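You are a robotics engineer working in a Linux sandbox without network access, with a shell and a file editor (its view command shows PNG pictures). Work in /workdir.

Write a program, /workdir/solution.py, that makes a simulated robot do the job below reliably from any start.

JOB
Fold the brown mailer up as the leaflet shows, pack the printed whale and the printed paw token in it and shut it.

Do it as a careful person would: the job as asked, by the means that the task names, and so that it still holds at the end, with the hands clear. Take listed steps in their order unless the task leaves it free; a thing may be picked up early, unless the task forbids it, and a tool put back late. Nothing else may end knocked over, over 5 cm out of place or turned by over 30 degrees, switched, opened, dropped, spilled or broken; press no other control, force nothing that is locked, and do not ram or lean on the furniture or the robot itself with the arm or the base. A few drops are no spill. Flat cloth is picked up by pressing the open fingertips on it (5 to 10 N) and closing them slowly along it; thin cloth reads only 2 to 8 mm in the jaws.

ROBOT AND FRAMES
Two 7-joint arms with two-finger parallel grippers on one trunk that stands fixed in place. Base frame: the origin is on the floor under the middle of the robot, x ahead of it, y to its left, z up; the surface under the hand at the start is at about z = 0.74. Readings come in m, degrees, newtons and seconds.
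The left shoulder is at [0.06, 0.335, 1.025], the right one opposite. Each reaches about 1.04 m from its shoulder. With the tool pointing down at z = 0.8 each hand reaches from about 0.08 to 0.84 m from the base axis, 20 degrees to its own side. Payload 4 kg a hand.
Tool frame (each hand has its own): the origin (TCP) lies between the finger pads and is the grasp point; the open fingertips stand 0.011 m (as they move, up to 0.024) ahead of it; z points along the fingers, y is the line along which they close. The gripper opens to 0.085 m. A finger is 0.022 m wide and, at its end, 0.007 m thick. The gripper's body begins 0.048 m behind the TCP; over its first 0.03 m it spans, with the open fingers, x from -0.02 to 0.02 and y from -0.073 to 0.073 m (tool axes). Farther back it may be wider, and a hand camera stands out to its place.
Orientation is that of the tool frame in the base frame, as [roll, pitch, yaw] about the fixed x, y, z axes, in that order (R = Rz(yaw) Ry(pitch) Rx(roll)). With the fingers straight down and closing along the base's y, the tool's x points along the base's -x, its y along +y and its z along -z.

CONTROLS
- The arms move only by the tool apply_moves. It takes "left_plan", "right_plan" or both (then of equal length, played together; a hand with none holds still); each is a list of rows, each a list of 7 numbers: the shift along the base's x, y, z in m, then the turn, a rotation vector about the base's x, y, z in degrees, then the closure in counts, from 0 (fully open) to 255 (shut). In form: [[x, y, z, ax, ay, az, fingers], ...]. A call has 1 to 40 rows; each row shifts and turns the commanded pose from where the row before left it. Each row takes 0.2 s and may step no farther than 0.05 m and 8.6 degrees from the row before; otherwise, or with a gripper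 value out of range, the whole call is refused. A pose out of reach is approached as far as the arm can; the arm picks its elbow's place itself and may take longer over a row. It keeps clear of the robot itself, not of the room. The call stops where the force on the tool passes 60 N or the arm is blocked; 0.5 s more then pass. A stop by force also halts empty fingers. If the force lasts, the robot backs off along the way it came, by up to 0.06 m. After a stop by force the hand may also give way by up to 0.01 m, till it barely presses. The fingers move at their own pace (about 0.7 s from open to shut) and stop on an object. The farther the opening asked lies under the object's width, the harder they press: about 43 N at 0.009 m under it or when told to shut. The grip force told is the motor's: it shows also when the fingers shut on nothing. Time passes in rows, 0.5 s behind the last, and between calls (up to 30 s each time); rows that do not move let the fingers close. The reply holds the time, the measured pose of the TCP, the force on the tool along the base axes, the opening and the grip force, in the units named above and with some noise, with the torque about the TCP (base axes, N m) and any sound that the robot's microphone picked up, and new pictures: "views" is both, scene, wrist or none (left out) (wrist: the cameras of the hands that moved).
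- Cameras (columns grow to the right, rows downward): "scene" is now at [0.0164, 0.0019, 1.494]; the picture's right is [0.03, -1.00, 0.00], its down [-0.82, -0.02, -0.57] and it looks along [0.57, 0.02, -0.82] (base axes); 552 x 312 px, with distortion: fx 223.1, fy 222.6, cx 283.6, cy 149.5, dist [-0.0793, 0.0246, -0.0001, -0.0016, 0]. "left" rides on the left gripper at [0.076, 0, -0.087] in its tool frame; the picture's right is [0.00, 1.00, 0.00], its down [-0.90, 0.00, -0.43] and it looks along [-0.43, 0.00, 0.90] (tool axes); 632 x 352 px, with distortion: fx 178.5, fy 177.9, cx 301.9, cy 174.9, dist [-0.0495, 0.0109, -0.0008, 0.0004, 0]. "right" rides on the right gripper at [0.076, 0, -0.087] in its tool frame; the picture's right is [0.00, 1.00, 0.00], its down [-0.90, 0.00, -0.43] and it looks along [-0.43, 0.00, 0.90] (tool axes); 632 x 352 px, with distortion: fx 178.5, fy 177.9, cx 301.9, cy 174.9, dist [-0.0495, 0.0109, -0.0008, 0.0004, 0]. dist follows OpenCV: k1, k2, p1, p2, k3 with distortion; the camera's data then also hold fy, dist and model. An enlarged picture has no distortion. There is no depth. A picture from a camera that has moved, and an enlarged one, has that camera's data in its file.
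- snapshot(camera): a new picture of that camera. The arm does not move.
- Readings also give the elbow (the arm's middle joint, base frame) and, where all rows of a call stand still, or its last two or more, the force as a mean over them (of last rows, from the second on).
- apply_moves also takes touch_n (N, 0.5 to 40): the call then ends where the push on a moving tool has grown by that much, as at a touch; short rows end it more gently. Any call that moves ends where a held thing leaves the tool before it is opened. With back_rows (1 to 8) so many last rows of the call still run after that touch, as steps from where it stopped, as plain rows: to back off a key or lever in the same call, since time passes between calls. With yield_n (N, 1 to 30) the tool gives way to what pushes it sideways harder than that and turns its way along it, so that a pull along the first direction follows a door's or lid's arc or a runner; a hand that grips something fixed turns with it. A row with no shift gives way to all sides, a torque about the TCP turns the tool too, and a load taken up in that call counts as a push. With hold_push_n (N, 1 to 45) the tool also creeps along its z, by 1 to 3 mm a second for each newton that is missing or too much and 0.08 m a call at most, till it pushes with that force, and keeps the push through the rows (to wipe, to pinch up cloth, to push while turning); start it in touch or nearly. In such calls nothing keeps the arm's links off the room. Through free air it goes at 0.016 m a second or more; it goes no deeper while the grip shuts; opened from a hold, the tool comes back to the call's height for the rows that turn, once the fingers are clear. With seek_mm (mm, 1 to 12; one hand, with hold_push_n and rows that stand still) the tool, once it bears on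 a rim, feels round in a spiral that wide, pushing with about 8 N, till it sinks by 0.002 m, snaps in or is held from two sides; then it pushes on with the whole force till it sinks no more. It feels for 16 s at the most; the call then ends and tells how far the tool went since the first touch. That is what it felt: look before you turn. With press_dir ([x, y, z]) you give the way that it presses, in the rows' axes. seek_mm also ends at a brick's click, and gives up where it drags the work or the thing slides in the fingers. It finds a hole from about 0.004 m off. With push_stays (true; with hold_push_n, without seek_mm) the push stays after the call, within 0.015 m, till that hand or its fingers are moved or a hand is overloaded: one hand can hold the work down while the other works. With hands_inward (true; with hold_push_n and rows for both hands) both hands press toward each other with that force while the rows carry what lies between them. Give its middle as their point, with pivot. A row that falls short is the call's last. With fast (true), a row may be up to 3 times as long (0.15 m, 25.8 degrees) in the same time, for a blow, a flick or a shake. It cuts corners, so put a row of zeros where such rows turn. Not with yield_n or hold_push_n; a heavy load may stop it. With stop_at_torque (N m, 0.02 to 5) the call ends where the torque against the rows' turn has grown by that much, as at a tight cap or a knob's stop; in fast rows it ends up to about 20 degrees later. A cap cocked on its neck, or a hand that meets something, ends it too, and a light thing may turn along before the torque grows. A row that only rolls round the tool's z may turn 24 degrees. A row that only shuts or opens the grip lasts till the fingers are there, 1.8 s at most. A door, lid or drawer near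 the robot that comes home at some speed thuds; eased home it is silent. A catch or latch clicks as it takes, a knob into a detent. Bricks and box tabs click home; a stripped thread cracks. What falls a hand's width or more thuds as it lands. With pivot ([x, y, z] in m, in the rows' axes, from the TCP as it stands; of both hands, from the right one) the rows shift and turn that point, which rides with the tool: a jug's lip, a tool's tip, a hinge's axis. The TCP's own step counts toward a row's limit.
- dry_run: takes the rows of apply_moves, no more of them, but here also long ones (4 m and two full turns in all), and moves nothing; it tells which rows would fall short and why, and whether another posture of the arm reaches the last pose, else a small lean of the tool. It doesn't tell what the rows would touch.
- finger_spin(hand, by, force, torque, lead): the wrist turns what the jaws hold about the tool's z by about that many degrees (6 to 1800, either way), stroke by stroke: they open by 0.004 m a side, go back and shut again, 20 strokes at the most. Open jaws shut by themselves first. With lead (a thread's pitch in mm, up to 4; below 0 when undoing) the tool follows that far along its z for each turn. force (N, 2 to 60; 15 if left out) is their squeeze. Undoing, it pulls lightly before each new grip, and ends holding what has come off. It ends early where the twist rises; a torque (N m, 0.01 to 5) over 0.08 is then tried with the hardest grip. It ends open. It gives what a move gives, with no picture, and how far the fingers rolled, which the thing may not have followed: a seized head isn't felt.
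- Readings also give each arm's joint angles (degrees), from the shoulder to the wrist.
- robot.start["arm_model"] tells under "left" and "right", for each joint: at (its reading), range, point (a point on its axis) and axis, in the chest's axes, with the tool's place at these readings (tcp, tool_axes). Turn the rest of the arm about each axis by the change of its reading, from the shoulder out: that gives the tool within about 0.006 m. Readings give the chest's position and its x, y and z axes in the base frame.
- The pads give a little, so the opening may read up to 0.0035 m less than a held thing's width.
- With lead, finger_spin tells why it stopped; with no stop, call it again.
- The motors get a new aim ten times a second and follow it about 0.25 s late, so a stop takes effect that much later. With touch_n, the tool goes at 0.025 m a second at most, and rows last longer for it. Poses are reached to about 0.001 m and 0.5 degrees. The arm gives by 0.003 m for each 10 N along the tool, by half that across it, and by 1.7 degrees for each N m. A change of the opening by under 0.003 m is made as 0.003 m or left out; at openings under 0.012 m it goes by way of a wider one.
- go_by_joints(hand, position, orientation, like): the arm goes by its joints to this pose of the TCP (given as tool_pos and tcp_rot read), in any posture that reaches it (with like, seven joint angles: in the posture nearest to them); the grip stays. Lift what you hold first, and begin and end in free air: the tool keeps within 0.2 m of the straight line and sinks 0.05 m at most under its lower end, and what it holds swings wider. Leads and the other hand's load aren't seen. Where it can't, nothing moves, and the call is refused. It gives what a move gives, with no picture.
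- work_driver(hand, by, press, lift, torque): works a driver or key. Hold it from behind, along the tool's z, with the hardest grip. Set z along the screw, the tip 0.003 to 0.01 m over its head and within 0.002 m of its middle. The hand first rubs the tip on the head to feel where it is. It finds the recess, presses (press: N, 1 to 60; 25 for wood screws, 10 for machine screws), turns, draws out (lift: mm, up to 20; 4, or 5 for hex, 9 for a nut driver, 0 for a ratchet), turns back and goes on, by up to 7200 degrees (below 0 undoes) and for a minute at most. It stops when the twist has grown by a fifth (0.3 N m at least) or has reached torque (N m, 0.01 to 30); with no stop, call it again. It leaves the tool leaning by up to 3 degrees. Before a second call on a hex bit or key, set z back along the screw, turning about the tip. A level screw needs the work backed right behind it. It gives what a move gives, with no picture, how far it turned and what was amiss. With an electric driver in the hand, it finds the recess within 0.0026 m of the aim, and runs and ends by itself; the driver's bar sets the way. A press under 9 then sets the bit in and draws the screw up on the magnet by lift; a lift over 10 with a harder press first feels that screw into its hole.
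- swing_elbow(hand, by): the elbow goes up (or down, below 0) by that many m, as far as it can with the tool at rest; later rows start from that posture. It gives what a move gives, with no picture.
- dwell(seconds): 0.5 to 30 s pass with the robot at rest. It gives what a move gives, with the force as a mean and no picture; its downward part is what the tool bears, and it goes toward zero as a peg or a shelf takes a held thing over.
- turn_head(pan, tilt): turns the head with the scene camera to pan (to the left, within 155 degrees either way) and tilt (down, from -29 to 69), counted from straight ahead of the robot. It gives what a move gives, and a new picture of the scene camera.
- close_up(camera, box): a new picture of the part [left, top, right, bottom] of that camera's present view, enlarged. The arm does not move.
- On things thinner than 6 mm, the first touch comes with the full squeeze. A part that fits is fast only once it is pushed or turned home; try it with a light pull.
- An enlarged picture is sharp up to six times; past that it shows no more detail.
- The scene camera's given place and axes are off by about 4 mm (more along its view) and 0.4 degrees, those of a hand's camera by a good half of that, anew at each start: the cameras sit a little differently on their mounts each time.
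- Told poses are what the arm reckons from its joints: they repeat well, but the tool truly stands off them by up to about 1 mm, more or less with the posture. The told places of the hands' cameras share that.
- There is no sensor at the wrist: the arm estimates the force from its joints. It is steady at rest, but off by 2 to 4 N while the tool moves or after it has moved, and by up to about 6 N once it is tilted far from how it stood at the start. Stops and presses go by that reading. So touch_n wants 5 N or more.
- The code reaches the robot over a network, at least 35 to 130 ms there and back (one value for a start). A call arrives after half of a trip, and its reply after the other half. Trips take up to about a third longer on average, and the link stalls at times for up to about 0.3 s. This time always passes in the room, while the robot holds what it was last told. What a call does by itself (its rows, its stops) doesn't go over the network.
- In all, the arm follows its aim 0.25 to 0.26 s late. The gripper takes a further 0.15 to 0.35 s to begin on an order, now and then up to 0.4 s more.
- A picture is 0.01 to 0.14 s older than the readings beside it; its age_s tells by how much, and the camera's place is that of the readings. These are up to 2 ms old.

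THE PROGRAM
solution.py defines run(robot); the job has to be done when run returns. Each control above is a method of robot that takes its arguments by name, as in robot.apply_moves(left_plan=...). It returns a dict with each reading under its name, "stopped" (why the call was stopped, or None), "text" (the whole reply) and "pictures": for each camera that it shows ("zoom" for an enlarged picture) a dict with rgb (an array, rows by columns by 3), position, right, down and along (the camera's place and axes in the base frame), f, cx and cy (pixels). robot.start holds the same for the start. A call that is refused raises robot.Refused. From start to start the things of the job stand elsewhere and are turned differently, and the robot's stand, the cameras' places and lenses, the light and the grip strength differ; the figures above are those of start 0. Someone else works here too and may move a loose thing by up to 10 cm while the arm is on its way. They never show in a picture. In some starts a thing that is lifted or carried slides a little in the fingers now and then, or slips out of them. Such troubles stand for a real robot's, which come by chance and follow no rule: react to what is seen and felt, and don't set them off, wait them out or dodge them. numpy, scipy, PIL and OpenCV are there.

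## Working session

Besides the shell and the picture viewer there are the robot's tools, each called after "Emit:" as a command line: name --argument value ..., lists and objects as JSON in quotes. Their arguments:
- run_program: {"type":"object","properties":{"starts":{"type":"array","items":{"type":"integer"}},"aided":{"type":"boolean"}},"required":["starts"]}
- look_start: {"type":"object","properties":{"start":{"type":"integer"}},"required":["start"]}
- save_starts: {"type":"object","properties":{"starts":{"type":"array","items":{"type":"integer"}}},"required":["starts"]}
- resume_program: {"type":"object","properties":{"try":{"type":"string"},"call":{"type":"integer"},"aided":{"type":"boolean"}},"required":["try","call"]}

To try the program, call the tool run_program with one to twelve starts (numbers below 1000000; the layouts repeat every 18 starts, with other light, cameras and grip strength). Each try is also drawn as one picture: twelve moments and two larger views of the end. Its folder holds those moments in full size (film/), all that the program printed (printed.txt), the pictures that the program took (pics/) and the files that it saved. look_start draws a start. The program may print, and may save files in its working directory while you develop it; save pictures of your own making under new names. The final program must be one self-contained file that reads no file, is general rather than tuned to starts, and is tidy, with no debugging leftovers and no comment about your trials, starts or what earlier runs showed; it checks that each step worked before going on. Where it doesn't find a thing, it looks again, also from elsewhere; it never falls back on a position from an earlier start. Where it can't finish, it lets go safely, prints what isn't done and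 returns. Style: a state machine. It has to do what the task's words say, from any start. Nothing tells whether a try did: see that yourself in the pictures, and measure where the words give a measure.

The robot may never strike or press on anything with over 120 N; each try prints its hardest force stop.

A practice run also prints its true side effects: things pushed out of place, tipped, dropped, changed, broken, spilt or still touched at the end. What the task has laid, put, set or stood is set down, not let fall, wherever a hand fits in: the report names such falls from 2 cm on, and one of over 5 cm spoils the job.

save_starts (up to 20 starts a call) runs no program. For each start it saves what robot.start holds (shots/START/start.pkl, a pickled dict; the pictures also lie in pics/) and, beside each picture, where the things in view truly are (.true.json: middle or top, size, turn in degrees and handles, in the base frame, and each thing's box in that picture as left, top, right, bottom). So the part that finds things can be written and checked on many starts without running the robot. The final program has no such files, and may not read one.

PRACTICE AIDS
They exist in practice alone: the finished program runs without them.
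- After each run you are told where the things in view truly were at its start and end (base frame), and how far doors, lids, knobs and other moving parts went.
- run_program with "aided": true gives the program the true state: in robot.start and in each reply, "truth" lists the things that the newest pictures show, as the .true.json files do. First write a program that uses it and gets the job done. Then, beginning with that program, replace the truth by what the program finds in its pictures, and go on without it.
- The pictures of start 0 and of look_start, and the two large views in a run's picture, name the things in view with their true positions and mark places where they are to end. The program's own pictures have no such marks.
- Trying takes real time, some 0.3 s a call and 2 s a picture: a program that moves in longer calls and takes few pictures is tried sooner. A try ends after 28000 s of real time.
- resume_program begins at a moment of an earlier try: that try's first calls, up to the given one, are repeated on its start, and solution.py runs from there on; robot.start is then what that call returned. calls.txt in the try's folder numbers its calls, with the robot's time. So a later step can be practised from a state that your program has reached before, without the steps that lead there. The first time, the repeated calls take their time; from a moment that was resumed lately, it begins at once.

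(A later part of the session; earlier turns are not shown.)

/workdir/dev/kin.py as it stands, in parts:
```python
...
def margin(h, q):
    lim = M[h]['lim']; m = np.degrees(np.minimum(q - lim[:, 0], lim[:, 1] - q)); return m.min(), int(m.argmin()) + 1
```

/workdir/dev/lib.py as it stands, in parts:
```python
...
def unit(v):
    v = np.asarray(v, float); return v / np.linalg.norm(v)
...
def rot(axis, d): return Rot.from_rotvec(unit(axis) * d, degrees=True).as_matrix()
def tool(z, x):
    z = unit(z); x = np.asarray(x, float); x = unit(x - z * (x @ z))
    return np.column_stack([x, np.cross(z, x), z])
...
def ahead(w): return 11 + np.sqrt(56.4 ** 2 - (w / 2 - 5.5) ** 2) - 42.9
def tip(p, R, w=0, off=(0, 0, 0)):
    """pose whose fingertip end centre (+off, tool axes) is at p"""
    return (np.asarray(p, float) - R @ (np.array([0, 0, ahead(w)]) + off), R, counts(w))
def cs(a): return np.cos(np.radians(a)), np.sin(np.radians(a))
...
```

```bash
cd /workdir; cat > dev/model.py <<'EOF'
# ---- blank model (mailer frame: u to the lid, v to the left, mm; hinges at mid thickness)
def _panels():
    P = {'base': (None, None, None, [(-49, -83), (49, -83), (49, 83), (-49, 83)]),
         'FW': ('base', (-49, 0), (-1, 0), [(-49, -80), (-49, 80), (-107.5, 80), (-107.5, -80)]),
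         'BW': ('base', (49, 0), (1, 0), [(49, 80), (49, -80), (108, -80), (108, 80)]),
         'LID': ('BW', (108, 0), (1, 0), [(108, 72), (108, -72), (202.5, -72), (202.5, 72)]),
         'TF': ('LID', (202.5, 0), (1, 0), [(202.5, 67), (202.5, -67), (236, -67), (249, -61), (255, -48), (255, 48), (249, 61), (236, 67)])}
    for n, s in (('L', 1), ('R', -1)):
        m = lambda pts, k=1: [(k * u, s * v) for u, v in pts]
        ear = [(52, 80), (106, 80), (104, 99), (90, 124), (56, 124), (52, 120)]
        P[n + 'FE'] = ('FW', (0, 80 * s), (0, s), m(ear, -1))
        P[n + 'BE'] = ('BW', (0, 80 * s), (0, s), m(ear))
        P[n + 'OW'] = ('base', (0, 83 * s), (0, s), m([(-50.5, 83), (50.5, 83), (50.5, 142.4), (-50.5, 142.4)]))
        P[n + 'WT'] = (n + 'OW', (0, 142.4 * s), (0, s), m([(-47, 142.4), (47, 142.4), (47, 149), (-47, 149)]))
        P[n + 'IW'] = (n + 'WT', (0, 149 * s), (0, s), m([(-47, 149), (47, 149), (43.5, 207), (-43.5, 207)]))
        P[n + 'LW'] = ('LID', (0, 72 * s), (0, s), m([(110, 72), (197, 72), (179, 122), (150, 122), (137, 111), (125, 100), (115, 87)]))
    return P
PANELS = _panels()
def placed(name, q):
    """(R, t): flat coordinates (u, v, z) -> mailer frame"""
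    parent, h, e, _ = PANELS[name]
    if parent is None: return np.eye(3), np.zeros(3)
    Rp, tp = placed(parent, q); h = np.array([*h, 1.5]); R = rot((e[1], -e[0], 0), q.get(name, 0))
    return Rp @ R, tp + Rp @ (h - R @ h)
def spot(name, q, u, v, z=1.5):
    R, t = placed(name, q); return R @ (u, v, z) + t
def _box(x, y, z, s):
    g = [np.linspace(a, b, max(2, int((b - a) / s) + 1)) for a, b in (x, y, z)]
    G = np.stack(np.meshgrid(*g, indexing='ij'), -1); m = np.ones(G.shape[:3], bool); m[1:-1, 1:-1, 1:-1] = False
    return G[m]
def _link(a, b, r, hx, s):
    a, b = np.array(a, float), np.array(b, float); L = np.linalg.norm(b - a); e = (b - a) / L; n = np.array([-e[1], e[0]])
    B = _box((-hx, hx), (-r, r), (-r * .7, L + r * .7), s)
    return np.column_stack([B[:, 0], a + B[:, 1:2] * n + B[:, 2:3] * e])
_G = {}
def gripper(w):
    """points of the hand (tool frame) and their part: 0 pad, 1 finger back, 2 links, 3 body, 4 camera"""
    w = round(w)
    if w in _G: return _G[w]
    a = ahead(w); h = w / 2; k = np.radians(45.8 * (1 - w / 85.3)); parts = []
    cp = (30.6 + 31.5 * np.cos(k) + 3.76 * np.sin(k), -83.5 + 31.5 * np.sin(k) - 3.76 * np.cos(k))
    one = [(_box((-11, 11), (h, h + 7), (a - 37.5, a), 1.0), 0), (_link((h + 6, a - 8), (h + 9, a - 40), 3.5, 7, 2), 1),
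           (_link((h + 7.5, a - 44.5), (h + 25.5, a - 51), 6, 13.5, 3), 2), (_link((h + 25.5, a - 51), cp, 6, 13.5, 3), 2),
           (_link(cp, (30.6, -83.5), 6, 13.5, 4), 2), (_link((h + 7.5, a - 44.5), (13.2, -77.5), 6, 19.5, 3), 2)]
    for p, c in one: parts += [(p, c), (p * (1, -1, 1), c)]
    t = np.linspace(0, 2 * np.pi, 40, endpoint=False)
    for z in np.arange(-310, -60, 5.):
        rx, ry = (46, 46) if z < -138 else (37.5, 42) if z < -85 else (37.5 - (z + 85) * .7, 40)
        parts.append((np.column_stack([rx * np.cos(t), ry * np.sin(t), z + 0 * t]), 3))
    c = _box((-14, 14), (-14, 14), (-28, 0), 4) @ rot((0, 1, 0), -25.5).T + (76, 0, -87)
    parts += [(c, 4), (_box((37, 70), (-6, 6), (-110, -100), 4), 4), (_box((40, 78), (-46, 46), (-165, -138), 5), 4)]
    _G[w] = np.vstack([p for p, _ in parts]), np.concatenate([np.full(len(p), c) for p, c in parts])
    return _G[w]
def outside(name, F):
    """in-plane distance outside the (convex) panel for flat points F; <0 inside"""
    V = np.array(PANELS[name][3], float); E = np.roll(V, -1, 0) - V; N = np.column_stack([E[:, 1], -E[:, 0]]) / np.linalg.norm(E, axis=1)[:, None]
    if ((V.mean(0) - V) * N).sum() > 0: N = -N
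    return (F[:, :2] @ N.T - (V * N).sum(1)).max(1)
def width(c): return 85.3 * (1 - c / 255)
def cloud(pose):
    G, part = gripper(width(pose[2])); return G @ pose[1].T + pose[0], part
def push(name, q, u, v, R, w=0, off=(0, 0, 0), deep=0):
    """pose whose fingertip lies at flat (u, v) of the panel and touches its outer face"""
    Rp, t = placed(name, q); pose = tip(Rp @ (u, v, 0) + t, R, w, off)
    X, part = cloud(pose); X = X[part <= 1]
    if w > 5: X = X[((X - pose[0]) @ R[:, 1]) * off[1] > 0]
    F = (X - t) @ Rp; lift = F[outside(name, F) <= 0, 2].max()
    return (pose[0] - Rp[:, 2] * (lift - deep), R, pose[2])
EOF
cat > dev/chk.py <<'EOF'
exec(open('/workdir/dev/lib.py').read()); exec(open('/workdir/dev/model.py').read())
import sys; sys.path.insert(0, '/workdir/dev'); import kin
from scipy.spatial import cKDTree
PN = ['pad', 'back', 'link', 'body', 'cam']
def clear(pose, q, edge=-1e9, lim=6):
    X, part = cloud(pose); out = {}
    for n in PANELS:
        R, t = placed(n, q); F = (X - t) @ R; o = outside(n, F); dz = np.abs(F[:, 2] - 1.5) - 1.5
        dd = np.where((o < 0) & (dz < 0), np.maximum(o, dz), np.hypot(np.maximum(o, 0), np.maximum(dz, 0)))
        for lo, hi in ((0, 1), (2, 4)):
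            m = (part >= lo) & (part <= hi); i = dd[m].argmin()
            if dd[m][i] < lim: out[n + ':' + PN[part[m][i]]] = round(float(dd[m][i]))
    m = X[:, 0] > edge
    if m.any() and X[m, 2].min() < lim: out['table:' + PN[part[m][X[m, 2].argmin()]]] = round(float(X[m, 2].min()))
    return out
def hands(a, b):
    A, pa = cloud(a); B, pb = cloud(b); dd, j = cKDTree(A[::2]).query(B[::2]); i = dd.argmin()
    return f'{dd[i]:.0f}({PN[pa[::2][j[i]]]}-{PN[pb[::2][i]]})'
def reach(h, poses, O, q=None):
    """follow poses; returns text of joint margins"""
    out = []
    for p in poses:
        P, R = (np.array([O[0], O[1], 740]) + p[0]) / 1000, p[1]
        if q is None:
            best = None
            for j7 in (-140, -50, 50, 140):
                s = kin.M[h]['q0'].copy(); s[6] = np.radians(j7); c, e = kin.ik(h, P, R, s, 80); sc = kin.margin(h, c)[0] - e * 5
                if best is None or sc > best[0]: best = sc, c, e
            _, q, e = best
        else: q, e = kin.ik(h, P, R, q, 30)
        m = kin.margin(h, q); out.append(f'{m[0]:.0f}/J{m[1]}' + (f'!{e:.0f}' if e > 2 else ''))
    return ' '.join(out) + ' q=' + str(np.degrees(q).round().astype(int))
def draw(scenes, path='/workdir/tmp/a.png', s=1.0, c=(0, 0, 70), views=((90, 0), (0, 0), (0, 89.9)), size=(400, 300)):
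    rows = []
    for q, poses in scenes:
        ims = []
        for az, el in views:
            f = np.array([cs(az)[0] * cs(el)[0], cs(az)[1] * cs(el)[0], -cs(el)[1]]); r = unit(np.cross(f, (0, 0, 1))); dn = np.cross(f, r)
            pr = lambda X: np.column_stack([(X - c) @ r * s + size[0] / 2, (X - c) @ dn * s + size[1] / 2]).round().astype(np.int32)
            im = np.full((size[1], size[0], 3), 255, np.uint8)
            for k, p in enumerate(poses):
                X, part = cloud(p); U = pr(X); m = (U >= 0).all(1) & (U[:, 0] < size[0]) & (U[:, 1] < size[1])
                im[U[m, 1], U[m, 0]] = np.where((part[m] == 0)[:, None], (0, 0, 0), [(200, 120, 60), (60, 160, 60), (160, 60, 160)][k % 3])
            for n in PANELS:
                R, t = placed(n, q); V = np.array([(*p, 1.5) for p in PANELS[n][3]]) @ R.T + t
                cv2.polylines(im, [pr(V)], True, (0, 60, 220), 1, cv2.LINE_AA)
            cv2.rectangle(im, (0, 0), size, (0, 0, 0)); ims.append(im)
        rows.append(np.hstack(ims))
    cv2.imwrite(path, np.vstack(rows))
EOF
cat > dev/mk.sh <<'EOF'
#!/bin/bash
cat /workdir/dev/lib.py /workdir/dev/model.py "$@" > /workdir/solution.py
EOF
cat > tmp/c1.py <<'EOF'
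exec(open('/workdir/dev/chk.py').read())
# back wall by the tuck flap's left edge
RB=tool((0,-cs(38)[0],-cs(38)[1]),(0,0,1))
A=tip((-30,-25,3+6),tool((0,.5,-.866),(0,1,0)),70)
A2=tip((-30,-25,3+6),tool((0,.5,-.866),(0,-1,0)),70)
ps=[]
for th in (10,20,40,60,80,100,110):
    q={'BW':th}; p=push('TF',q,222,52,RB); ps.append(p)
    print(th,p[0],clear(p,q),clear(A,q),clear(A2,q),hands(A,p),hands(A2,p))
for x in (375,490):
  for y in (-50,50):
    print(x,y,'B',reach('left',ps,(x,y)));print('   A',reach('right',[A],(x,y)),'A2',reach('right',[A2],(x,y)))
draw([({'BW':20},[ps[1],A2]),({'BW':100},[ps[5],A2])],s=.7,c=(40,0,100))
EOF
python3 tmp/c1.py
```

```text
10 [224.2  71.1  19. ] {'TF:pad': 0, 'LLW:link': 4, 'table:pad': -5} {'base:pad': 0, 'FW:pad': 0, 'table:pad': 3} {'base:pad': 0, 'FW:pad': 0, 'table:pad': 3} 195(link-link) 194(link-link)
20 [221.1  71.1  49.4] {'TF:pad': 0} {'base:pad': 0, 'FW:pad': 0, 'table:pad': 3} {'base:pad': 0, 'FW:pad': 0, 'table:pad': 3} 195(link-link) 194(link-link)
40 [197.9  71.1 108.1] {'TF:pad': 0} {'base:pad': 0, 'FW:pad': 0, 'table:pad': 3} {'base:pad': 0, 'FW:pad': 0, 'table:pad': 3} 181(link-pad) 181(link-pad)
60 [153.7  71.1 155.7] {'TF:back': 0} {'base:pad': 0, 'FW:pad': 0, 'table:pad': 3} {'base:pad': 0, 'FW:pad': 0, 'table:pad': 3} 158(cam-link) 161(link-pad)
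80 [ 94.2  71.1 184.1] {'TF:back': 0} {'base:pad': 0, 'FW:pad': 0, 'table:pad': 3} {'base:pad': 0, 'FW:pad': 0, 'table:pad': 3} 110(cam-pad) 142(link-pad)
100 [ 29.8  71.1 188.7] {'TF:back': 0} {'base:pad': 0, 'FW:pad': 0, 'BW:link': 0, 'LID:link': -1, 'TF:cam': -1, 'RLW:link': -1, 'table:pad': 3} {'base:pad': 0, 'FW:pad': 0, 'BW:link': 0, 'LID:link': -1, 'RLW:link': -1, 'table:pad': 3} 62(cam-pad) 119(body-pad)
110 [  0.2  71.1 182.8] {'TF:pad': 0} {'base:pad': 0, 'FW:pad': 0, 'BW:link': -1, 'LID:link': -1, 'TF:cam': -1, 'RLW:body': -1, 'table:pad': 3} {'base:pad': 0, 'FW:pad': 0, 'BW:link': -1, 'LID:link': -1, 'TF:body': 1, 'RLW:body': -1, 'table:pad': 3} 47(cam-pad) 110(body-pad)
375 -50 B 51/J2 54/J2 54/J4 46/J4 35/J4 23/J4 18/J4 q=[-34  51 -70 127  -8  10  80]
   A 12/J4 q=[-22  62 -60 133 104  21 -27] A2 11/J4 q=[-14  52 -46 134 128   7 127]
375 50 B 51/J2 53/J2 54/J4 45/J4 34/J4 23/J4 17/J4 q=[-53  54 -74 128  -2  23  85]
   A 20/J4 q=[ -4  61 -58 125 106  22 -40] A2 20/J4 q=[  3  53 -44 125 122   9 120]
490 -50 B 46/J2 49/J2 57/J2 64/J2 59/J4 45/J4 39/J4 q=[-28  53 -60 106 -15  26  90]
   A 32/J4 q=[-25  66 -62 113  62  28  23] A2 32/J4 q=[ -12   52  -38  113   -1   15 -100]
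490 50 B 46/J2 49/J2 56/J2 63/J2 58/J4 44/J4 38/J4 q=[-42  55 -63 107  -9  36  93]
   A 39/J4 q=[ -9  66 -59 106  64  26  12] A2 38/J4 q=[   5   52  -32  107  -12   14 -102]
```

View /workdir/tmp/a.png

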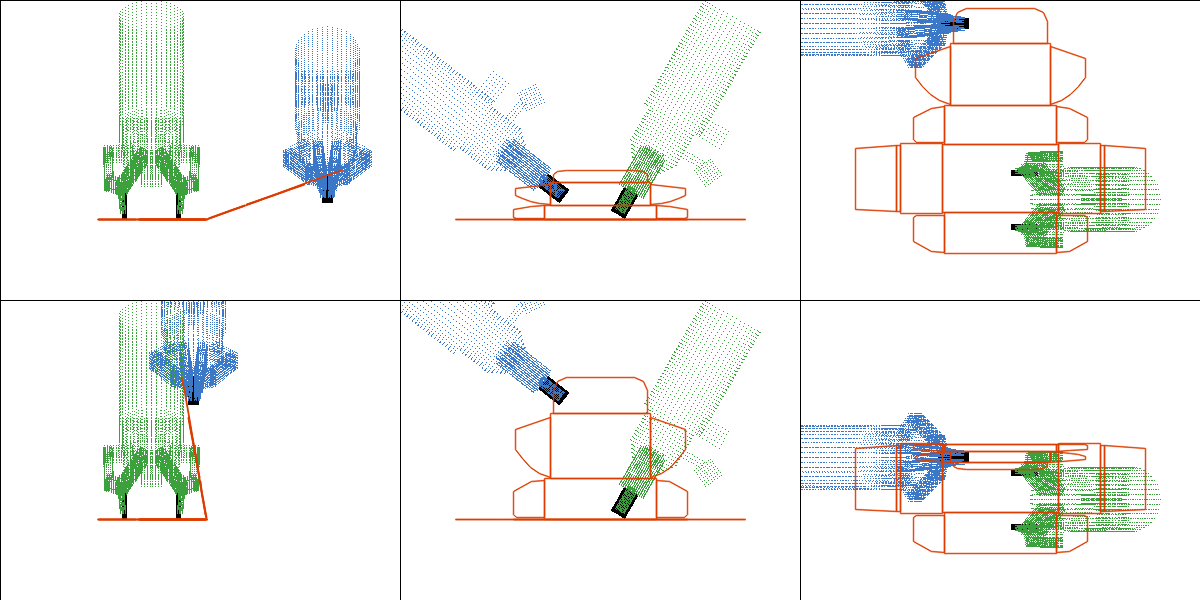

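```bash
cd /workdir; ls; ls dev runs; cat dev/lib.py
```

```text
dev
pics
runs
shots
solution.py
start0
tmp
dev:
chk.py
e1.py
e10.py
e2.py
e3.py
e4.py
e5.py
e6.py
e7.py
e8.py
e9.py
kin.py
lib.py
mk.sh
model.py
sheet.py
util.py

runs:
002_start0
003_start0
004_start0
005_start0
006_start0
007_start0
008_start0
009_start0
010_start0
011_start0
012_start0
013_start0
014_start0
import numpy as np, cv2, time
from scipy.spatial.transform import Rotation as Rot
np.set_printoptions(precision=1, suppress=True, linewidth=200)
HANDS = ('left', 'right')
def unit(v):
    v = np.asarray(v, float); return v / np.linalg.norm(v)
def rz(d): return Rot.from_euler('z', d, degrees=True).as_matrix()
def rot(axis, d): return Rot.from_rotvec(unit(axis) * d, degrees=True).as_matrix()
def tool(z, x):
    z = unit(z); x = np.asarray(x, float); x = unit(x - z * (x @ z))
    return np.column_stack([x, np.cross(z, x), z])
def counts(w_mm):
    return float(np.clip(255 * (1 - w_mm / 85.3), 0, 255))
class Dev:
    verbose = True
    """poses in the mailer frame, mm; z = 0 on the table"""
    def __init__(s, robot, grip=None):
        s.robot = robot; s.r = robot.start; s.T = {}
        s.cmd = {}; s.grip = {}
        for h in HANDS:
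            s.sync(h); s.grip[h] = 255 if s.r[h + '_grip_width'] < 0.005 else counts(s.r[h + '_grip_width'] * 1000)
            if s.r[h + '_grip_width'] > 0.084: s.grip[h] = 0
        if grip: s.grip.update(grip)
        s.O = np.array([500., 0, 740]); s.A = np.eye(3); s.n = 0; s.shots = []
        s.note(s.r)
    def note(s, r):
        s.r = {**s.r, **r}; s.last = r; s.k = getattr(s, 'k', 0) + 1
        for t in r.get('truth') or []:
            s.T[t['name'].replace('brown mailer ', '')] = dict(t, t=s.k)
        return r
    def frame(s, x, y, yaw):
        s.O = np.array([x, y, 740.]); s.A = rz(yaw)
    def frame_truth(s):
        m = s.T['brown mailer']; s.frame(m['centre'][0] * 1000, m['centre'][1] * 1000, m['yaw'] + 90)
    def meas_w(s, h):
        return np.array(s.r[h + '_tool_pos']) * 1000, Rot.from_euler('xyz', s.r[h + '_tcp_rot'], degrees=True).as_matrix()
    def sync(s, h): s.cmd[h] = s.meas_w(h)
    def loc(s, pose): return s.A.T @ (pose[0] - s.O), s.A.T @ pose[1]
    def wor(s, pose): return s.O + s.A @ np.asarray(pose[0], float), s.A @ pose[1]
    def at(s, h): return s.loc(s.cmd[h])
    def meas(s, h): return s.loc(s.meas_w(h))
    def force(s, h): return s.A.T @ np.array(s.r[h + '_force'])
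    def go(s, left=None, right=None, step=40, turn=8, tag='', hold=0, **kw):
        """each hand: list of (p, R[, grip]) or None entries, played together"""
        W = {h: w for h, w in zip(HANDS, (left, right)) if w is not None}
        W = {h: [w] if isinstance(w, tuple) else list(w) for h, w in W.items()}
        n = max(len(w) for w in W.values())
        rows = {h: [] for h in W}; cur = {h: s.cmd[h] for h in W}; track = {h: [] for h in W}
        for i in range(n):
            seg = {}; k = 1
            for h, w in W.items():
                e = w[i] if i < len(w) else None
                if e is None: tgt = cur[h]
                else:
                    c = s.loc(cur[h])
                    tgt = s.wor((c[0] if e[0] is None else e[0], c[1] if e[1] is None else e[1]))
                    if len(e) > 2: s.grip[h] = e[2]
                d = tgt[0] - cur[h][0]; rv = Rot.from_matrix(tgt[1] @ cur[h][1].T).as_rotvec(degrees=True)
                k = max(k, int(np.ceil(np.linalg.norm(d) / step - 1e-6)), int(np.ceil(np.linalg.norm(rv) / turn - 1e-6)))
                seg[h] = d, rv; cur[h] = tgt
            for h in W:
                rows[h] += [[*map(float, seg[h][0] / k / 1000), *map(float, seg[h][1] / k), s.grip[h]]] * k
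        for h in W: rows[h] += [[0, 0, 0, 0, 0, 0, s.grip[h]]] * hold
        N = len(next(iter(rows.values()))); views = kw.pop('views', None)
        for a in range(0, N, 40):
            k2 = dict(kw)
            if views and a + 40 >= N: k2['views'] = views
            r = s.note(s.robot.apply_moves(**{h + '_plan': rows[h][a:a + 40] for h in W}, **k2)); s.n += 1
            short = 'out of reach' in r['text'] or 'short by' in r['text']
            if r['stopped'] or short: break
        for h in W:
            if r['stopped'] or short or 'hold_push_n' in kw or 'yield_n' in kw: s.sync(h)
            else: s.cmd[h] = cur[h]
        s.log(tag, list(W))
        return r
    def log(s, tag, hs=HANDS):
        if not tag and not s.r["stopped"] and "short" not in s.r["text"]: return
        r = s.r; out = f"#{s.n} t{r['t']:.0f} {tag}"
        for h in hs:
            m = s.meas(h); c = s.at(h)
            ang = np.linalg.norm(Rot.from_matrix(m[1] @ c[1].T).as_rotvec(degrees=True))
            out += f" | {h[0].upper()} {m[0]} e{m[0]-c[0]} {ang:.1f}d F{s.force(h)} w{r[h+'_grip_width']*1000:.1f}"
        if r['stopped']: out += ' STOP ' + ('touch' if 'as much as was asked' in r['stopped'] else str(r['stopped'])[:150])
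        known = ('stopped in', 't:', 'left_', 'right_', 'chest', 'head', 'left joints', 'right joints', 'truth')
        extra = [l for l in r['text'].split('\n') if l and not l.startswith(known)]
        if extra: out += ' || ' + ' / '.join(extra)[:400]
        print(out, end='' if 'truth' in s.last and s.verbose else '\n')
        if 'truth' in s.last and s.verbose: s.angles()
    def angles(s, fresh=True):
        ab = lambda n: ''.join(w[0] for w in n.split()).upper() if n != 'lid' else 'LID'
        o = ' '.join(f"{ab(n)}={t['now']:.1f}" for n, t in sorted(s.T.items()) if 'now' in t and abs(t['now']) >= 0.3 and (t['t'] == s.k or not fresh))
        m = s.T.get('brown mailer')
        if m: o += f" | M {s.A.T @ (np.array(m['centre'])*1000 - s.O)} yaw {m['yaw']+90} tilt {m['tilt']}" + ('' if m['t'] == s.k else ' (old)')
        print('  >', o)
    def project(s, pic, P):
        d = np.atleast_2d(P) / 1000 - pic['position']
        z = d @ pic['along']; x = d @ pic['right'] / z; y = d @ pic['down'] / z
        if pic.get('dist') is not None:
            k1, k2, p1, p2, k3 = pic['dist']; q = x * x + y * y; g = 1 + k1 * q + k2 * q * q + k3 * q ** 3
            x, y = x * g + 2 * p1 * x * y + p2 * (q + 2 * x * x), y * g + p1 * (q + 2 * y * y) + 2 * p2 * x * y
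        return np.column_stack([pic['cx'] + pic['f'] * x, pic['cy'] + pic.get('fy', pic['f']) * y])
    def cam(s, c):
        if c == 'scene': return s.scene if hasattr(s, 'scene') else s.robot.start['pictures']['scene']
        p, R = s.meas_w(c)
        return dict(position=(p + R @ [76, 0, -87]) / 1000, right=R @ [0, 1, 0], down=R @ [-.903, 0, -.43], along=R @ [-.43, 0, .903], f=178.5, cx=301.9, cy=174.9, dist=[-0.0495, 0.0109, -0.0008, 0.0004, 0])
    def zoom(s, c='scene', p=(0, 0, 30), half=150, tag=''):
        if c == 'scene' and not hasattr(s, 'scene'):
            s.scene = (s.robot.start.get('pictures') or {}).get('scene')
            if s.scene is None: s.scene = s.note(s.robot.snapshot(camera='scene'))['pictures']['scene']; s.n += 1
        pic = s.cam(c); P = s.O + s.A @ np.array(p, float)
        u, v = s.project(pic, P)[0]; w = half / 1000 * pic['f'] / ((P / 1000 - pic['position']) @ pic['along'])
        Wd, Hd = (552, 312) if c == 'scene' else (632, 352)
        w = min(w, Wd / 2 - 1); hh = w * Hd / Wd
        u = np.clip(u, w, Wd - w); v = np.clip(v, hh, Hd - hh)
        r = s.note(s.robot.close_up(camera=c, box=[int(u - w), int(v - hh), int(u + w), int(v + hh)])); s.n += 1
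        print(f'#{s.n} zoom {c} {tag}', end=''); s.angles()
        return r['pictures']['zoom']
    def snap(s, c, tag=''):
        r = s.note(s.robot.snapshot(camera=c)); s.n += 1
        print(f'#{s.n} snap {c} {tag}'); s.angles()
        return r['pictures'][c]
    def joints(s, h, pose, **kw):
        p, R = s.wor(pose)
        s.note(s.robot.go_by_joints(hand=h, position=list(map(float, p / 1000)), orientation=list(map(float, Rot.from_matrix(R).as_euler('xyz', degrees=True))), **kw)); s.n += 1
        s.sync(h); s.log('joints', [h]); print('    ', s.r[h + '_joint angles'])
DOWN = (0, 0, -1)

def ahead(w): return 11 + np.sqrt(56.4 ** 2 - (w / 2 - 5.5) ** 2) - 42.9
def tip(p, R, w=0, off=(0, 0, 0)):
    """pose whose fingertip end centre (+off, tool axes) is at p"""
    return (np.asarray(p, float) - R @ (np.array([0, 0, ahead(w)]) + off), R, counts(w))
def cs(a): return np.cos(np.radians(a)), np.sin(np.radians(a))
import io, contextlib
def quiet(): return contextlib.redirect_stdout(io.StringIO())
```

```bash
cd /workdir; cat dev/model.py; cat dev/e10.py; cat dev/mk.sh
```

```text
# ---- blank model (mailer frame: u to the lid, v to the left, mm; hinges at mid thickness)
def _panels():
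    P = {'base': (None, None, None, [(-49, -83), (49, -83), (49, 83), (-49, 83)]),
         'FW': ('base', (-49, 0), (-1, 0), [(-49, -80), (-49, 80), (-107.5, 80), (-107.5, -80)]),
         'BW': ('base', (49, 0), (1, 0), [(49, 80), (49, -80), (108, -80), (108, 80)]),
         'LID': ('BW', (108, 0), (1, 0), [(108, 72), (108, -72), (202.5, -72), (202.5, 72)]),
         'TF': ('LID', (202.5, 0), (1, 0), [(202.5, 67), (202.5, -67), (236, -67), (249, -61), (255, -48), (255, 48), (249, 61), (236, 67)])}
    for n, s in (('L', 1), ('R', -1)):
        m = lambda pts, k=1: [(k * u, s * v) for u, v in pts]
        ear = [(52, 80), (106, 80), (104, 99), (90, 124), (56, 124), (52, 120)]
        P[n + 'FE'] = ('FW', (0, 80 * s), (0, s), m(ear, -1))
        P[n + 'BE'] = ('BW', (0, 80 * s), (0, s), m(ear))
        P[n + 'OW'] = ('base', (0, 83 * s), (0, s), m([(-50.5, 83), (50.5, 83), (50.5, 142.4), (-50.5, 142.4)]))
        P[n + 'WT'] = (n + 'OW', (0, 142.4 * s), (0, s), m([(-47, 142.4), (47, 142.4), (47, 149), (-47, 149)]))
        P[n + 'IW'] = (n + 'WT', (0, 149 * s), (0, s), m([(-47, 149), (47, 149), (43.5, 207), (-43.5, 207)]))
        P[n + 'LW'] = ('LID', (0, 72 * s), (0, s), m([(110, 72), (197, 72), (179, 122), (150, 122), (137, 111), (125, 100), (115, 87)]))
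    return P
PANELS = _panels()
def placed(name, q):
    """(R, t): flat coordinates (u, v, z) -> mailer frame"""
    parent, h, e, _ = PANELS[name]
    if parent is None: return np.eye(3), np.zeros(3)
    Rp, tp = placed(parent, q); h = np.array([*h, 1.5]); R = rot((e[1], -e[0], 0), q.get(name, 0))
    return Rp @ R, tp + Rp @ (h - R @ h)
def spot(name, q, u, v, z=1.5):
    R, t = placed(name, q); return R @ (u, v, z) + t
def _box(x, y, z, s):
    g = [np.linspace(a, b, max(2, int((b - a) / s) + 1)) for a, b in (x, y, z)]
    G = np.stack(np.meshgrid(*g, indexing='ij'), -1); m = np.ones(G.shape[:3], bool); m[1:-1, 1:-1, 1:-1] = False
    return G[m]
def _link(a, b, r, hx, s):
    a, b = np.array(a, float), np.array(b, float); L = np.linalg.norm(b - a); e = (b - a) / L; n = np.array([-e[1], e[0]])
    B = _box((-hx, hx), (-r, r), (-r * .7, L + r * .7), s)
    return np.column_stack([B[:, 0], a + B[:, 1:2] * n + B[:, 2:3] * e])
_G = {}
def gripper(w):
    """points of the hand (tool frame) and their part: 0 pad, 1 finger back, 2 links, 3 body, 4 camera"""
    w = round(w)
    if w in _G: return _G[w]
    a = ahead(w); h = w / 2; k = np.radians(45.8 * (1 - w / 85.3)); parts = []
    cp = (30.6 + 31.5 * np.cos(k) + 3.76 * np.sin(k), -83.5 + 31.5 * np.sin(k) - 3.76 * np.cos(k))
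    one = [(_box((-11, 11), (h, h + 7), (a - 37.5, a), 1.0), 0), (_link((h + 6, a - 8), (h + 9, a - 40), 3.5, 7, 2), 1),
           (_link((h + 7.5, a - 44.5), (h + 25.5, a - 51), 6, 13.5, 3), 2), (_link((h + 25.5, a - 51), cp, 6, 13.5, 3), 2),
           (_link(cp, (30.6, -83.5), 6, 13.5, 4), 2), (_link((h + 7.5, a - 44.5), (13.2, -77.5), 6, 19.5, 3), 2)]
    for p, c in one: parts += [(p, c), (p * (1, -1, 1), c)]
    t = np.linspace(0, 2 * np.pi, 40, endpoint=False)
    for z in np.arange(-310, -60, 5.):
        rx, ry = (46, 46) if z < -138 else (37.5, 42) if z < -85 else (37.5 - (z + 85) * .7, 40)
        parts.append((np.column_stack([rx * np.cos(t), ry * np.sin(t), z + 0 * t]), 3))
    c = _box((-14, 14), (-14, 14), (-28, 0), 4) @ rot((0, 1, 0), -25.5).T + (76, 0, -87)
    parts += [(c, 4), (_box((37, 70), (-6, 6), (-110, -100), 4), 4), (_box((40, 78), (-46, 46), (-165, -138), 5), 4)]
    _G[w] = np.vstack([p for p, _ in parts]), np.concatenate([np.full(len(p), c) for p, c in parts])
    return _G[w]
def outside(name, F):
    """in-plane distance outside the (convex) panel for flat points F; <0 inside"""
    V = np.array(PANELS[name][3], float); E = np.roll(V, -1, 0) - V; N = np.column_stack([E[:, 1], -E[:, 0]]) / np.linalg.norm(E, axis=1)[:, None]
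    if ((V.mean(0) - V) * N).sum() > 0: N = -N
    return (F[:, :2] @ N.T - (V * N).sum(1)).max(1)
def width(c): return 85.3 * (1 - c / 255)
def cloud(pose):
    G, part = gripper(width(pose[2])); return G @ pose[1].T + pose[0], part
def push(name, q, u, v, R, w=0, off=(0, 0, 0), deep=0):
    """pose whose fingertip lies at flat (u, v) of the panel and touches its outer face"""
    Rp, t = placed(name, q); pose = tip(Rp @ (u, v, 0) + t, R, w, off)
    X, part = cloud(pose); X = X[part <= 1]
    if w > 5: X = X[((X - pose[0]) @ R[:, 1]) * off[1] > 0]
    F = (X - t) @ Rp; lift = F[outside(name, F) <= 0, 2].max()
    return (pose[0] - Rp[:, 2] * (lift - deep), R, pose[2])
def run(robot):
    d = Dev(robot); d.frame_truth(); d.verbose=False
    V = tool(DOWN,(-1,0,0))
    d.go(left=tip((10,0,100),V,85), right=tip((-60,-225,200),V))
    d.go(left=tip((10,0,10),V,85), hold=1)
    d.go(left=tip((10,0,-4),V,85), step=3, hold=1, tag='press')
    p=d.at('left')
    d.frame(412,-20,0); d.verbose=True
    d.go(left=p, step=10, turn=2, hold=1, tag='slide', views='scene')
    d.go(left=tip((10,0,40),V,85))
    d.frame_truth()
    HL = tool((-0.3,-0.4,-0.86), (0,-1,0))
    d.go(left=tip((35,0,60),HL,0),hold=2)
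    d.go(left=tip((35,0,14),HL,0))
    d.go(left=tip((35,0,-5),HL,0), step=1, touch_n=6)
    d.go(left=(None,None), hold=8, hold_push_n=35, press_dir=[0,0,-1], push_stays=True, tag='hold')
    phi=60; c,s=cs(phi); R=tool((c,0,-s),(0,1,0)); up=np.array((s,0,c)); zf=R[:,2]
    def P(th,back=0):
        c2,s2=cs(th); e=np.array((-c2,0,s2)); n=np.array((s2,0,c2)); H=np.array((-49,-25,1.5))
        q = H+58.5*e-1.5*n+16*zf if th<phi else H+42.5*e-1.5*n
        return tip(q-7*up-(back,0,0),R,0)
    d.go(right=tip((-120,-100,60),tool(DOWN,(0,1,0))))
    d.go(right=tip((-130,-25,25),R))
    d.go(right=[P(-3,15),P(-3)],tag='under',step=15)
    d.zoom('scene',(-40,0,20),150)
    last=-3
    for th,wait in ((90,0),(90,0),(90,30),(120,0),(140,0),(155,0),(170,0)):
        d.go(right=[P(a) for a in np.linspace(last,th,int((th-last)/8)+2)[1:]],tag=f'to {th}',hold=2)
        if wait: d.note(robot.dwell(seconds=wait)); d.n+=1; d.log('dwelt',['right'])
        last=th*0.5-15
        d.go(right=[P(a) for a in np.linspace(th,last,8)[1:]],tag=f'  back',hold=2)
    d.note(robot.dwell(seconds=30)); d.n+=1; d.log('dwelt',['right'])
    d.zoom('scene',(-40,0,20),150)
#!/bin/bash
cat /workdir/dev/lib.py /workdir/dev/model.py "$@" > /workdir/solution.py
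```

```bash
cd /workdir; cat dev/chk.py; cat dev/kin.py; cat dev/util.py; cat dev/sheet.py; cat tmp/c1.py
```

```text
exec(open('/workdir/dev/lib.py').read()); exec(open('/workdir/dev/model.py').read())
import sys; sys.path.insert(0, '/workdir/dev'); import kin
from scipy.spatial import cKDTree
PN = ['pad', 'back', 'link', 'body', 'cam']
def clear(pose, q, edge=-1e9, lim=6):
    X, part = cloud(pose); out = {}
    for n in PANELS:
        R, t = placed(n, q); F = (X - t) @ R; o = outside(n, F); dz = np.abs(F[:, 2] - 1.5) - 1.5
        dd = np.where((o < 0) & (dz < 0), np.maximum(o, dz), np.hypot(np.maximum(o, 0), np.maximum(dz, 0)))
        for lo, hi in ((0, 1), (2, 4)):
            m = (part >= lo) & (part <= hi); i = dd[m].argmin()
            if dd[m][i] < lim: out[n + ':' + PN[part[m][i]]] = round(float(dd[m][i]))
    m = X[:, 0] > edge
    if m.any() and X[m, 2].min() < lim: out['table:' + PN[part[m][X[m, 2].argmin()]]] = round(float(X[m, 2].min()))
    return out
def hands(a, b):
    A, pa = cloud(a); B, pb = cloud(b); dd, j = cKDTree(A[::2]).query(B[::2]); i = dd.argmin()
    return f'{dd[i]:.0f}({PN[pa[::2][j[i]]]}-{PN[pb[::2][i]]})'
def reach(h, poses, O, q=None):
    """follow poses; returns text of joint margins"""
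    out = []
    for p in poses:
        P, R = (np.array([O[0], O[1], 740]) + p[0]) / 1000, p[1]
        if q is None:
            best = None
            for j7 in (-140, -50, 50, 140):
                s = kin.M[h]['q0'].copy(); s[6] = np.radians(j7); c, e = kin.ik(h, P, R, s, 80); sc = kin.margin(h, c)[0] - e * 5
                if best is None or sc > best[0]: best = sc, c, e
            _, q, e = best
        else: q, e = kin.ik(h, P, R, q, 30)
        m = kin.margin(h, q); out.append(f'{m[0]:.0f}/J{m[1]}' + (f'!{e:.0f}' if e > 2 else ''))
    return ' '.join(out) + ' q=' + str(np.degrees(q).round().astype(int))
def draw(scenes, path='/workdir/tmp/a.png', s=1.0, c=(0, 0, 70), views=((90, 0), (0, 0), (0, 89.9)), size=(400, 300)):
    rows = []
    for q, poses in scenes:
        ims = []
        for az, el in views:
            f = np.array([cs(az)[0] * cs(el)[0], cs(az)[1] * cs(el)[0], -cs(el)[1]]); r = unit(np.cross(f, (0, 0, 1))); dn = np.cross(f, r)
            pr = lambda X: np.column_stack([(X - c) @ r * s + size[0] / 2, (X - c) @ dn * s + size[1] / 2]).round().astype(np.int32)
            im = np.full((size[1], size[0], 3), 255, np.uint8)
            for k, p in enumerate(poses):
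                X, part = cloud(p); U = pr(X); m = (U >= 0).all(1) & (U[:, 0] < size[0]) & (U[:, 1] < size[1])
                im[U[m, 1], U[m, 0]] = np.where((part[m] == 0)[:, None], (0, 0, 0), [(200, 120, 60), (60, 160, 60), (160, 60, 160)][k % 3])
            for n in PANELS:
                R, t = placed(n, q); V = np.array([(*p, 1.5) for p in PANELS[n][3]]) @ R.T + t
                cv2.polylines(im, [pr(V)], True, (0, 60, 220), 1, cv2.LINE_AA)
            cv2.rectangle(im, (0, 0), size, (0, 0, 0)); ims.append(im)
        rows.append(np.hstack(ims))
    cv2.imwrite(path, np.vstack(rows))
import pickle, numpy as np
from scipy.spatial.transform import Rotation as Rot
S = pickle.load(open('/workdir/shots/0/start.pkl', 'rb')); AM = S['arm_model']; CH = np.array(S['chest position'])
def _R(a, t):
    K = np.array([[0, -a[2], a[1]], [a[2], 0, -a[0]], [-a[1], a[0], 0]]); return np.eye(3) + np.sin(t) * K + (1 - np.cos(t)) * K @ K
M = {h: dict(q0=np.radians(m['at']), lim=np.radians(m['range']), P=np.array(m['point']) + CH, A=np.array(m['axis']) / np.linalg.norm(m['axis'], axis=1)[:, None], tcp=np.array(m['tcp']) + CH, R=np.array(m['tool_axes']).T) for h, m in AM.items()}
def fk(h, q):
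    m = M[h]; R = np.eye(3); t = np.zeros(3); P = []; A = []
    for i in range(7):
        P.append(R @ m['P'][i] + t); A.append(R @ m['A'][i])
        Ri = _R(m['A'][i], q[i] - m['q0'][i]); t = t + R @ (m['P'][i] - Ri @ m['P'][i]); R = R @ Ri
    return R @ m['tcp'] + t, R @ m['R'], np.array(P), np.array(A)
def ik(h, p, R, q, it=60, w=0.03):
    lim = M[h]['lim']; mid = lim.mean(1); half = (lim[:, 1] - lim[:, 0]) / 2
    for k in range(it):
        pp, RR, P, A = fk(h, q)
        e = np.r_[p - pp, Rot.from_matrix(R @ RR.T).as_rotvec() * 0.3]
        J = np.vstack([np.cross(A, pp - P).T, A.T * 0.3]); Ji = J.T @ np.linalg.inv(J @ J.T + 1e-4 * np.eye(6))
        x = (q - mid) / half
        dq = Ji @ e + (np.eye(7) - Ji @ J) @ (-w * 6 * x ** 5) * (k < it - 8)
        q = np.clip(q + dq * min(1, 0.3 / (np.abs(dq).max() + 1e-9)), lim[:, 0], lim[:, 1])
        if w == 0 and np.linalg.norm(e) < 1e-4: break
    return q, np.linalg.norm(e) * 1000
def margin(h, q):
    lim = M[h]['lim']; m = np.degrees(np.minimum(q - lim[:, 0], lim[:, 1] - q)); return m.min(), int(m.argmin()) + 1
import json, cv2, numpy as np, glob, os
def loadpic(path):
    p = json.load(open(path[:-4] + '.json'))
    for k in ('position', 'right', 'down', 'along'): p[k] = np.array(p[k])
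    p['rgb'] = cv2.imread(path)[:, :, ::-1].copy(); return p
def project(pic, P):
    d = np.atleast_2d(P) / 1000 - pic['position']
    z = d @ pic['along']; x = d @ pic['right'] / z; y = d @ pic['down'] / z
    if pic.get('dist') is not None:
        k1, k2, p1, p2, k3 = pic['dist']; q = x * x + y * y; g = 1 + k1 * q + k2 * q * q + k3 * q ** 3
        x, y = x * g + 2 * p1 * x * y + p2 * (q + 2 * x * x), y * g + p1 * (q + 2 * y * y) + 2 * p2 * x * y
    return np.column_stack([pic['cx'] + pic['f'] * x, pic['cy'] + pic.get('fy', pic['f']) * y])
def rect(pic, O, yaw, u0, u1, v0, v1, s, z=3):
    U, V = np.meshgrid(np.arange(u1, u0, -1 / s), np.arange(v1, v0, -1 / s), indexing='ij')
    c, n = np.cos(np.radians(yaw)), np.sin(np.radians(yaw))
    P = np.stack([O[0] + c * U - n * V, O[1] + n * U + c * V, 740 + z + 0 * U], -1).reshape(-1, 3)
    q = project(pic, P).astype(np.float32).reshape(*U.shape, 2)
    return cv2.remap(pic['rgb'], q[..., 0], q[..., 1], cv2.INTER_CUBIC)
#!/usr/bin/env python3
"""sheet.py RUN [cols] [scale] [first] [last]: contact sheet of the run's pictures -> tmp/sheet.png"""
import sys, glob, os, cv2, numpy as np
a = sys.argv[1:]
run = a[0] if a else 'last'
runs = sorted(glob.glob('/workdir/runs/*'))
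d = runs[-1] if run == 'last' else [r for r in runs if os.path.basename(r).startswith(run)][-1]
cols = int(a[1]) if len(a) > 1 else 3; sc = float(a[2]) if len(a) > 2 else 1
fs = [f for f in sorted(glob.glob(d + '/pics/*.png')) if not os.path.basename(f).startswith('000')]
if len(a) > 3:
    if ',' in a[3]: sel = set(map(int, filter(None, a[3].split(',')))); fs = [f for f in fs if int(os.path.basename(f).split('_')[0]) in sel]
    else:
        lo = int(a[3]); hi = int(a[4]) if len(a) > 4 else 10**9
        fs = fs[lo:] if lo < 0 else [f for f in fs if lo <= int(os.path.basename(f).split('_')[0]) <= hi]
W, H = int(552 * sc), int(312 * sc); ims = []
for f in fs:
    im = cv2.resize(cv2.imread(f), (W, H), interpolation=cv2.INTER_AREA if sc <= 1 else cv2.INTER_CUBIC)
    cv2.putText(im, os.path.basename(f)[:-4], (3, 14), 0, 0.45, (0, 255, 255), 1, cv2.LINE_AA); ims.append(im)
while len(ims) % cols: ims.append(np.zeros_like(ims[0]))
cv2.imwrite('/workdir/tmp/sheet.png', np.vstack([np.hstack(ims[i:i + cols]) for i in range(0, len(ims), cols)]))
print(d, len(fs))
exec(open('/workdir/dev/chk.py').read())
# back wall by the tuck flap's left edge
RB=tool((0,-cs(38)[0],-cs(38)[1]),(0,0,1))
A=tip((-30,-25,3+6),tool((0,.5,-.866),(0,1,0)),70)
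A2=tip((-30,-25,3+6),tool((0,.5,-.866),(0,-1,0)),70)
ps=[]
for th in (10,20,40,60,80,100,110):
    q={'BW':th}; p=push('TF',q,222,52,RB); ps.append(p)
    print(th,p[0],clear(p,q),clear(A,q),clear(A2,q),hands(A,p),hands(A2,p))
for x in (375,490):
  for y in (-50,50):
    print(x,y,'B',reach('left',ps,(x,y)));print('   A',reach('right',[A],(x,y)),'A2',reach('right',[A2],(x,y)))
draw([({'BW':20},[ps[1],A2]),({'BW':100},[ps[5],A2])],s=.7,c=(40,0,100))
```

```bash
cd /workdir; ls tmp pics start0/pics runs/002_start0/pics runs/003_start0/pics; cat runs/002_start0/calls.txt | head -30
```

```text
pics:

runs/002_start0/pics:
000_left.json
000_left.png
000_right.json
000_right.png
000_scene.json
000_scene.png
001_scene.json
001_scene.png
002_zoom.json
002_zoom.png
003_zoom.json
003_zoom.png
004_zoom.json
004_zoom.png
005_zoom.json
005_zoom.png
006_zoom.json
006_zoom.png
007_zoom.json
007_zoom.png
008_zoom.json
008_zoom.png
009_zoom.json
009_zoom.png
010_zoom.json
010_zoom.png
011_zoom.json
011_zoom.png
012_zoom.json
012_zoom.png

runs/003_start0/pics:
000_left.json
000_left.png
000_right.json
000_right.png
000_scene.json
000_scene.png
002_zoom.json
002_zoom.png

start0/pics:
000_left.json
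000_left.png
000_right.json
000_right.png
000_scene.json
000_scene.png

tmp:
a.png
c1.py
leaf.png
scenes0.png
scenes1.png
sheet.png
1 1.4 s apply_moves
2 1.5 s close_up
3 1.6 s close_up
4 1.6 s close_up
5 1.8 s close_up
6 1.8 s close_up
7 1.9 s close_up
8 2.0 s close_up
9 2.1 s close_up
10 2.2 s close_up
11 2.3 s close_up
12 2.4 s close_up
```

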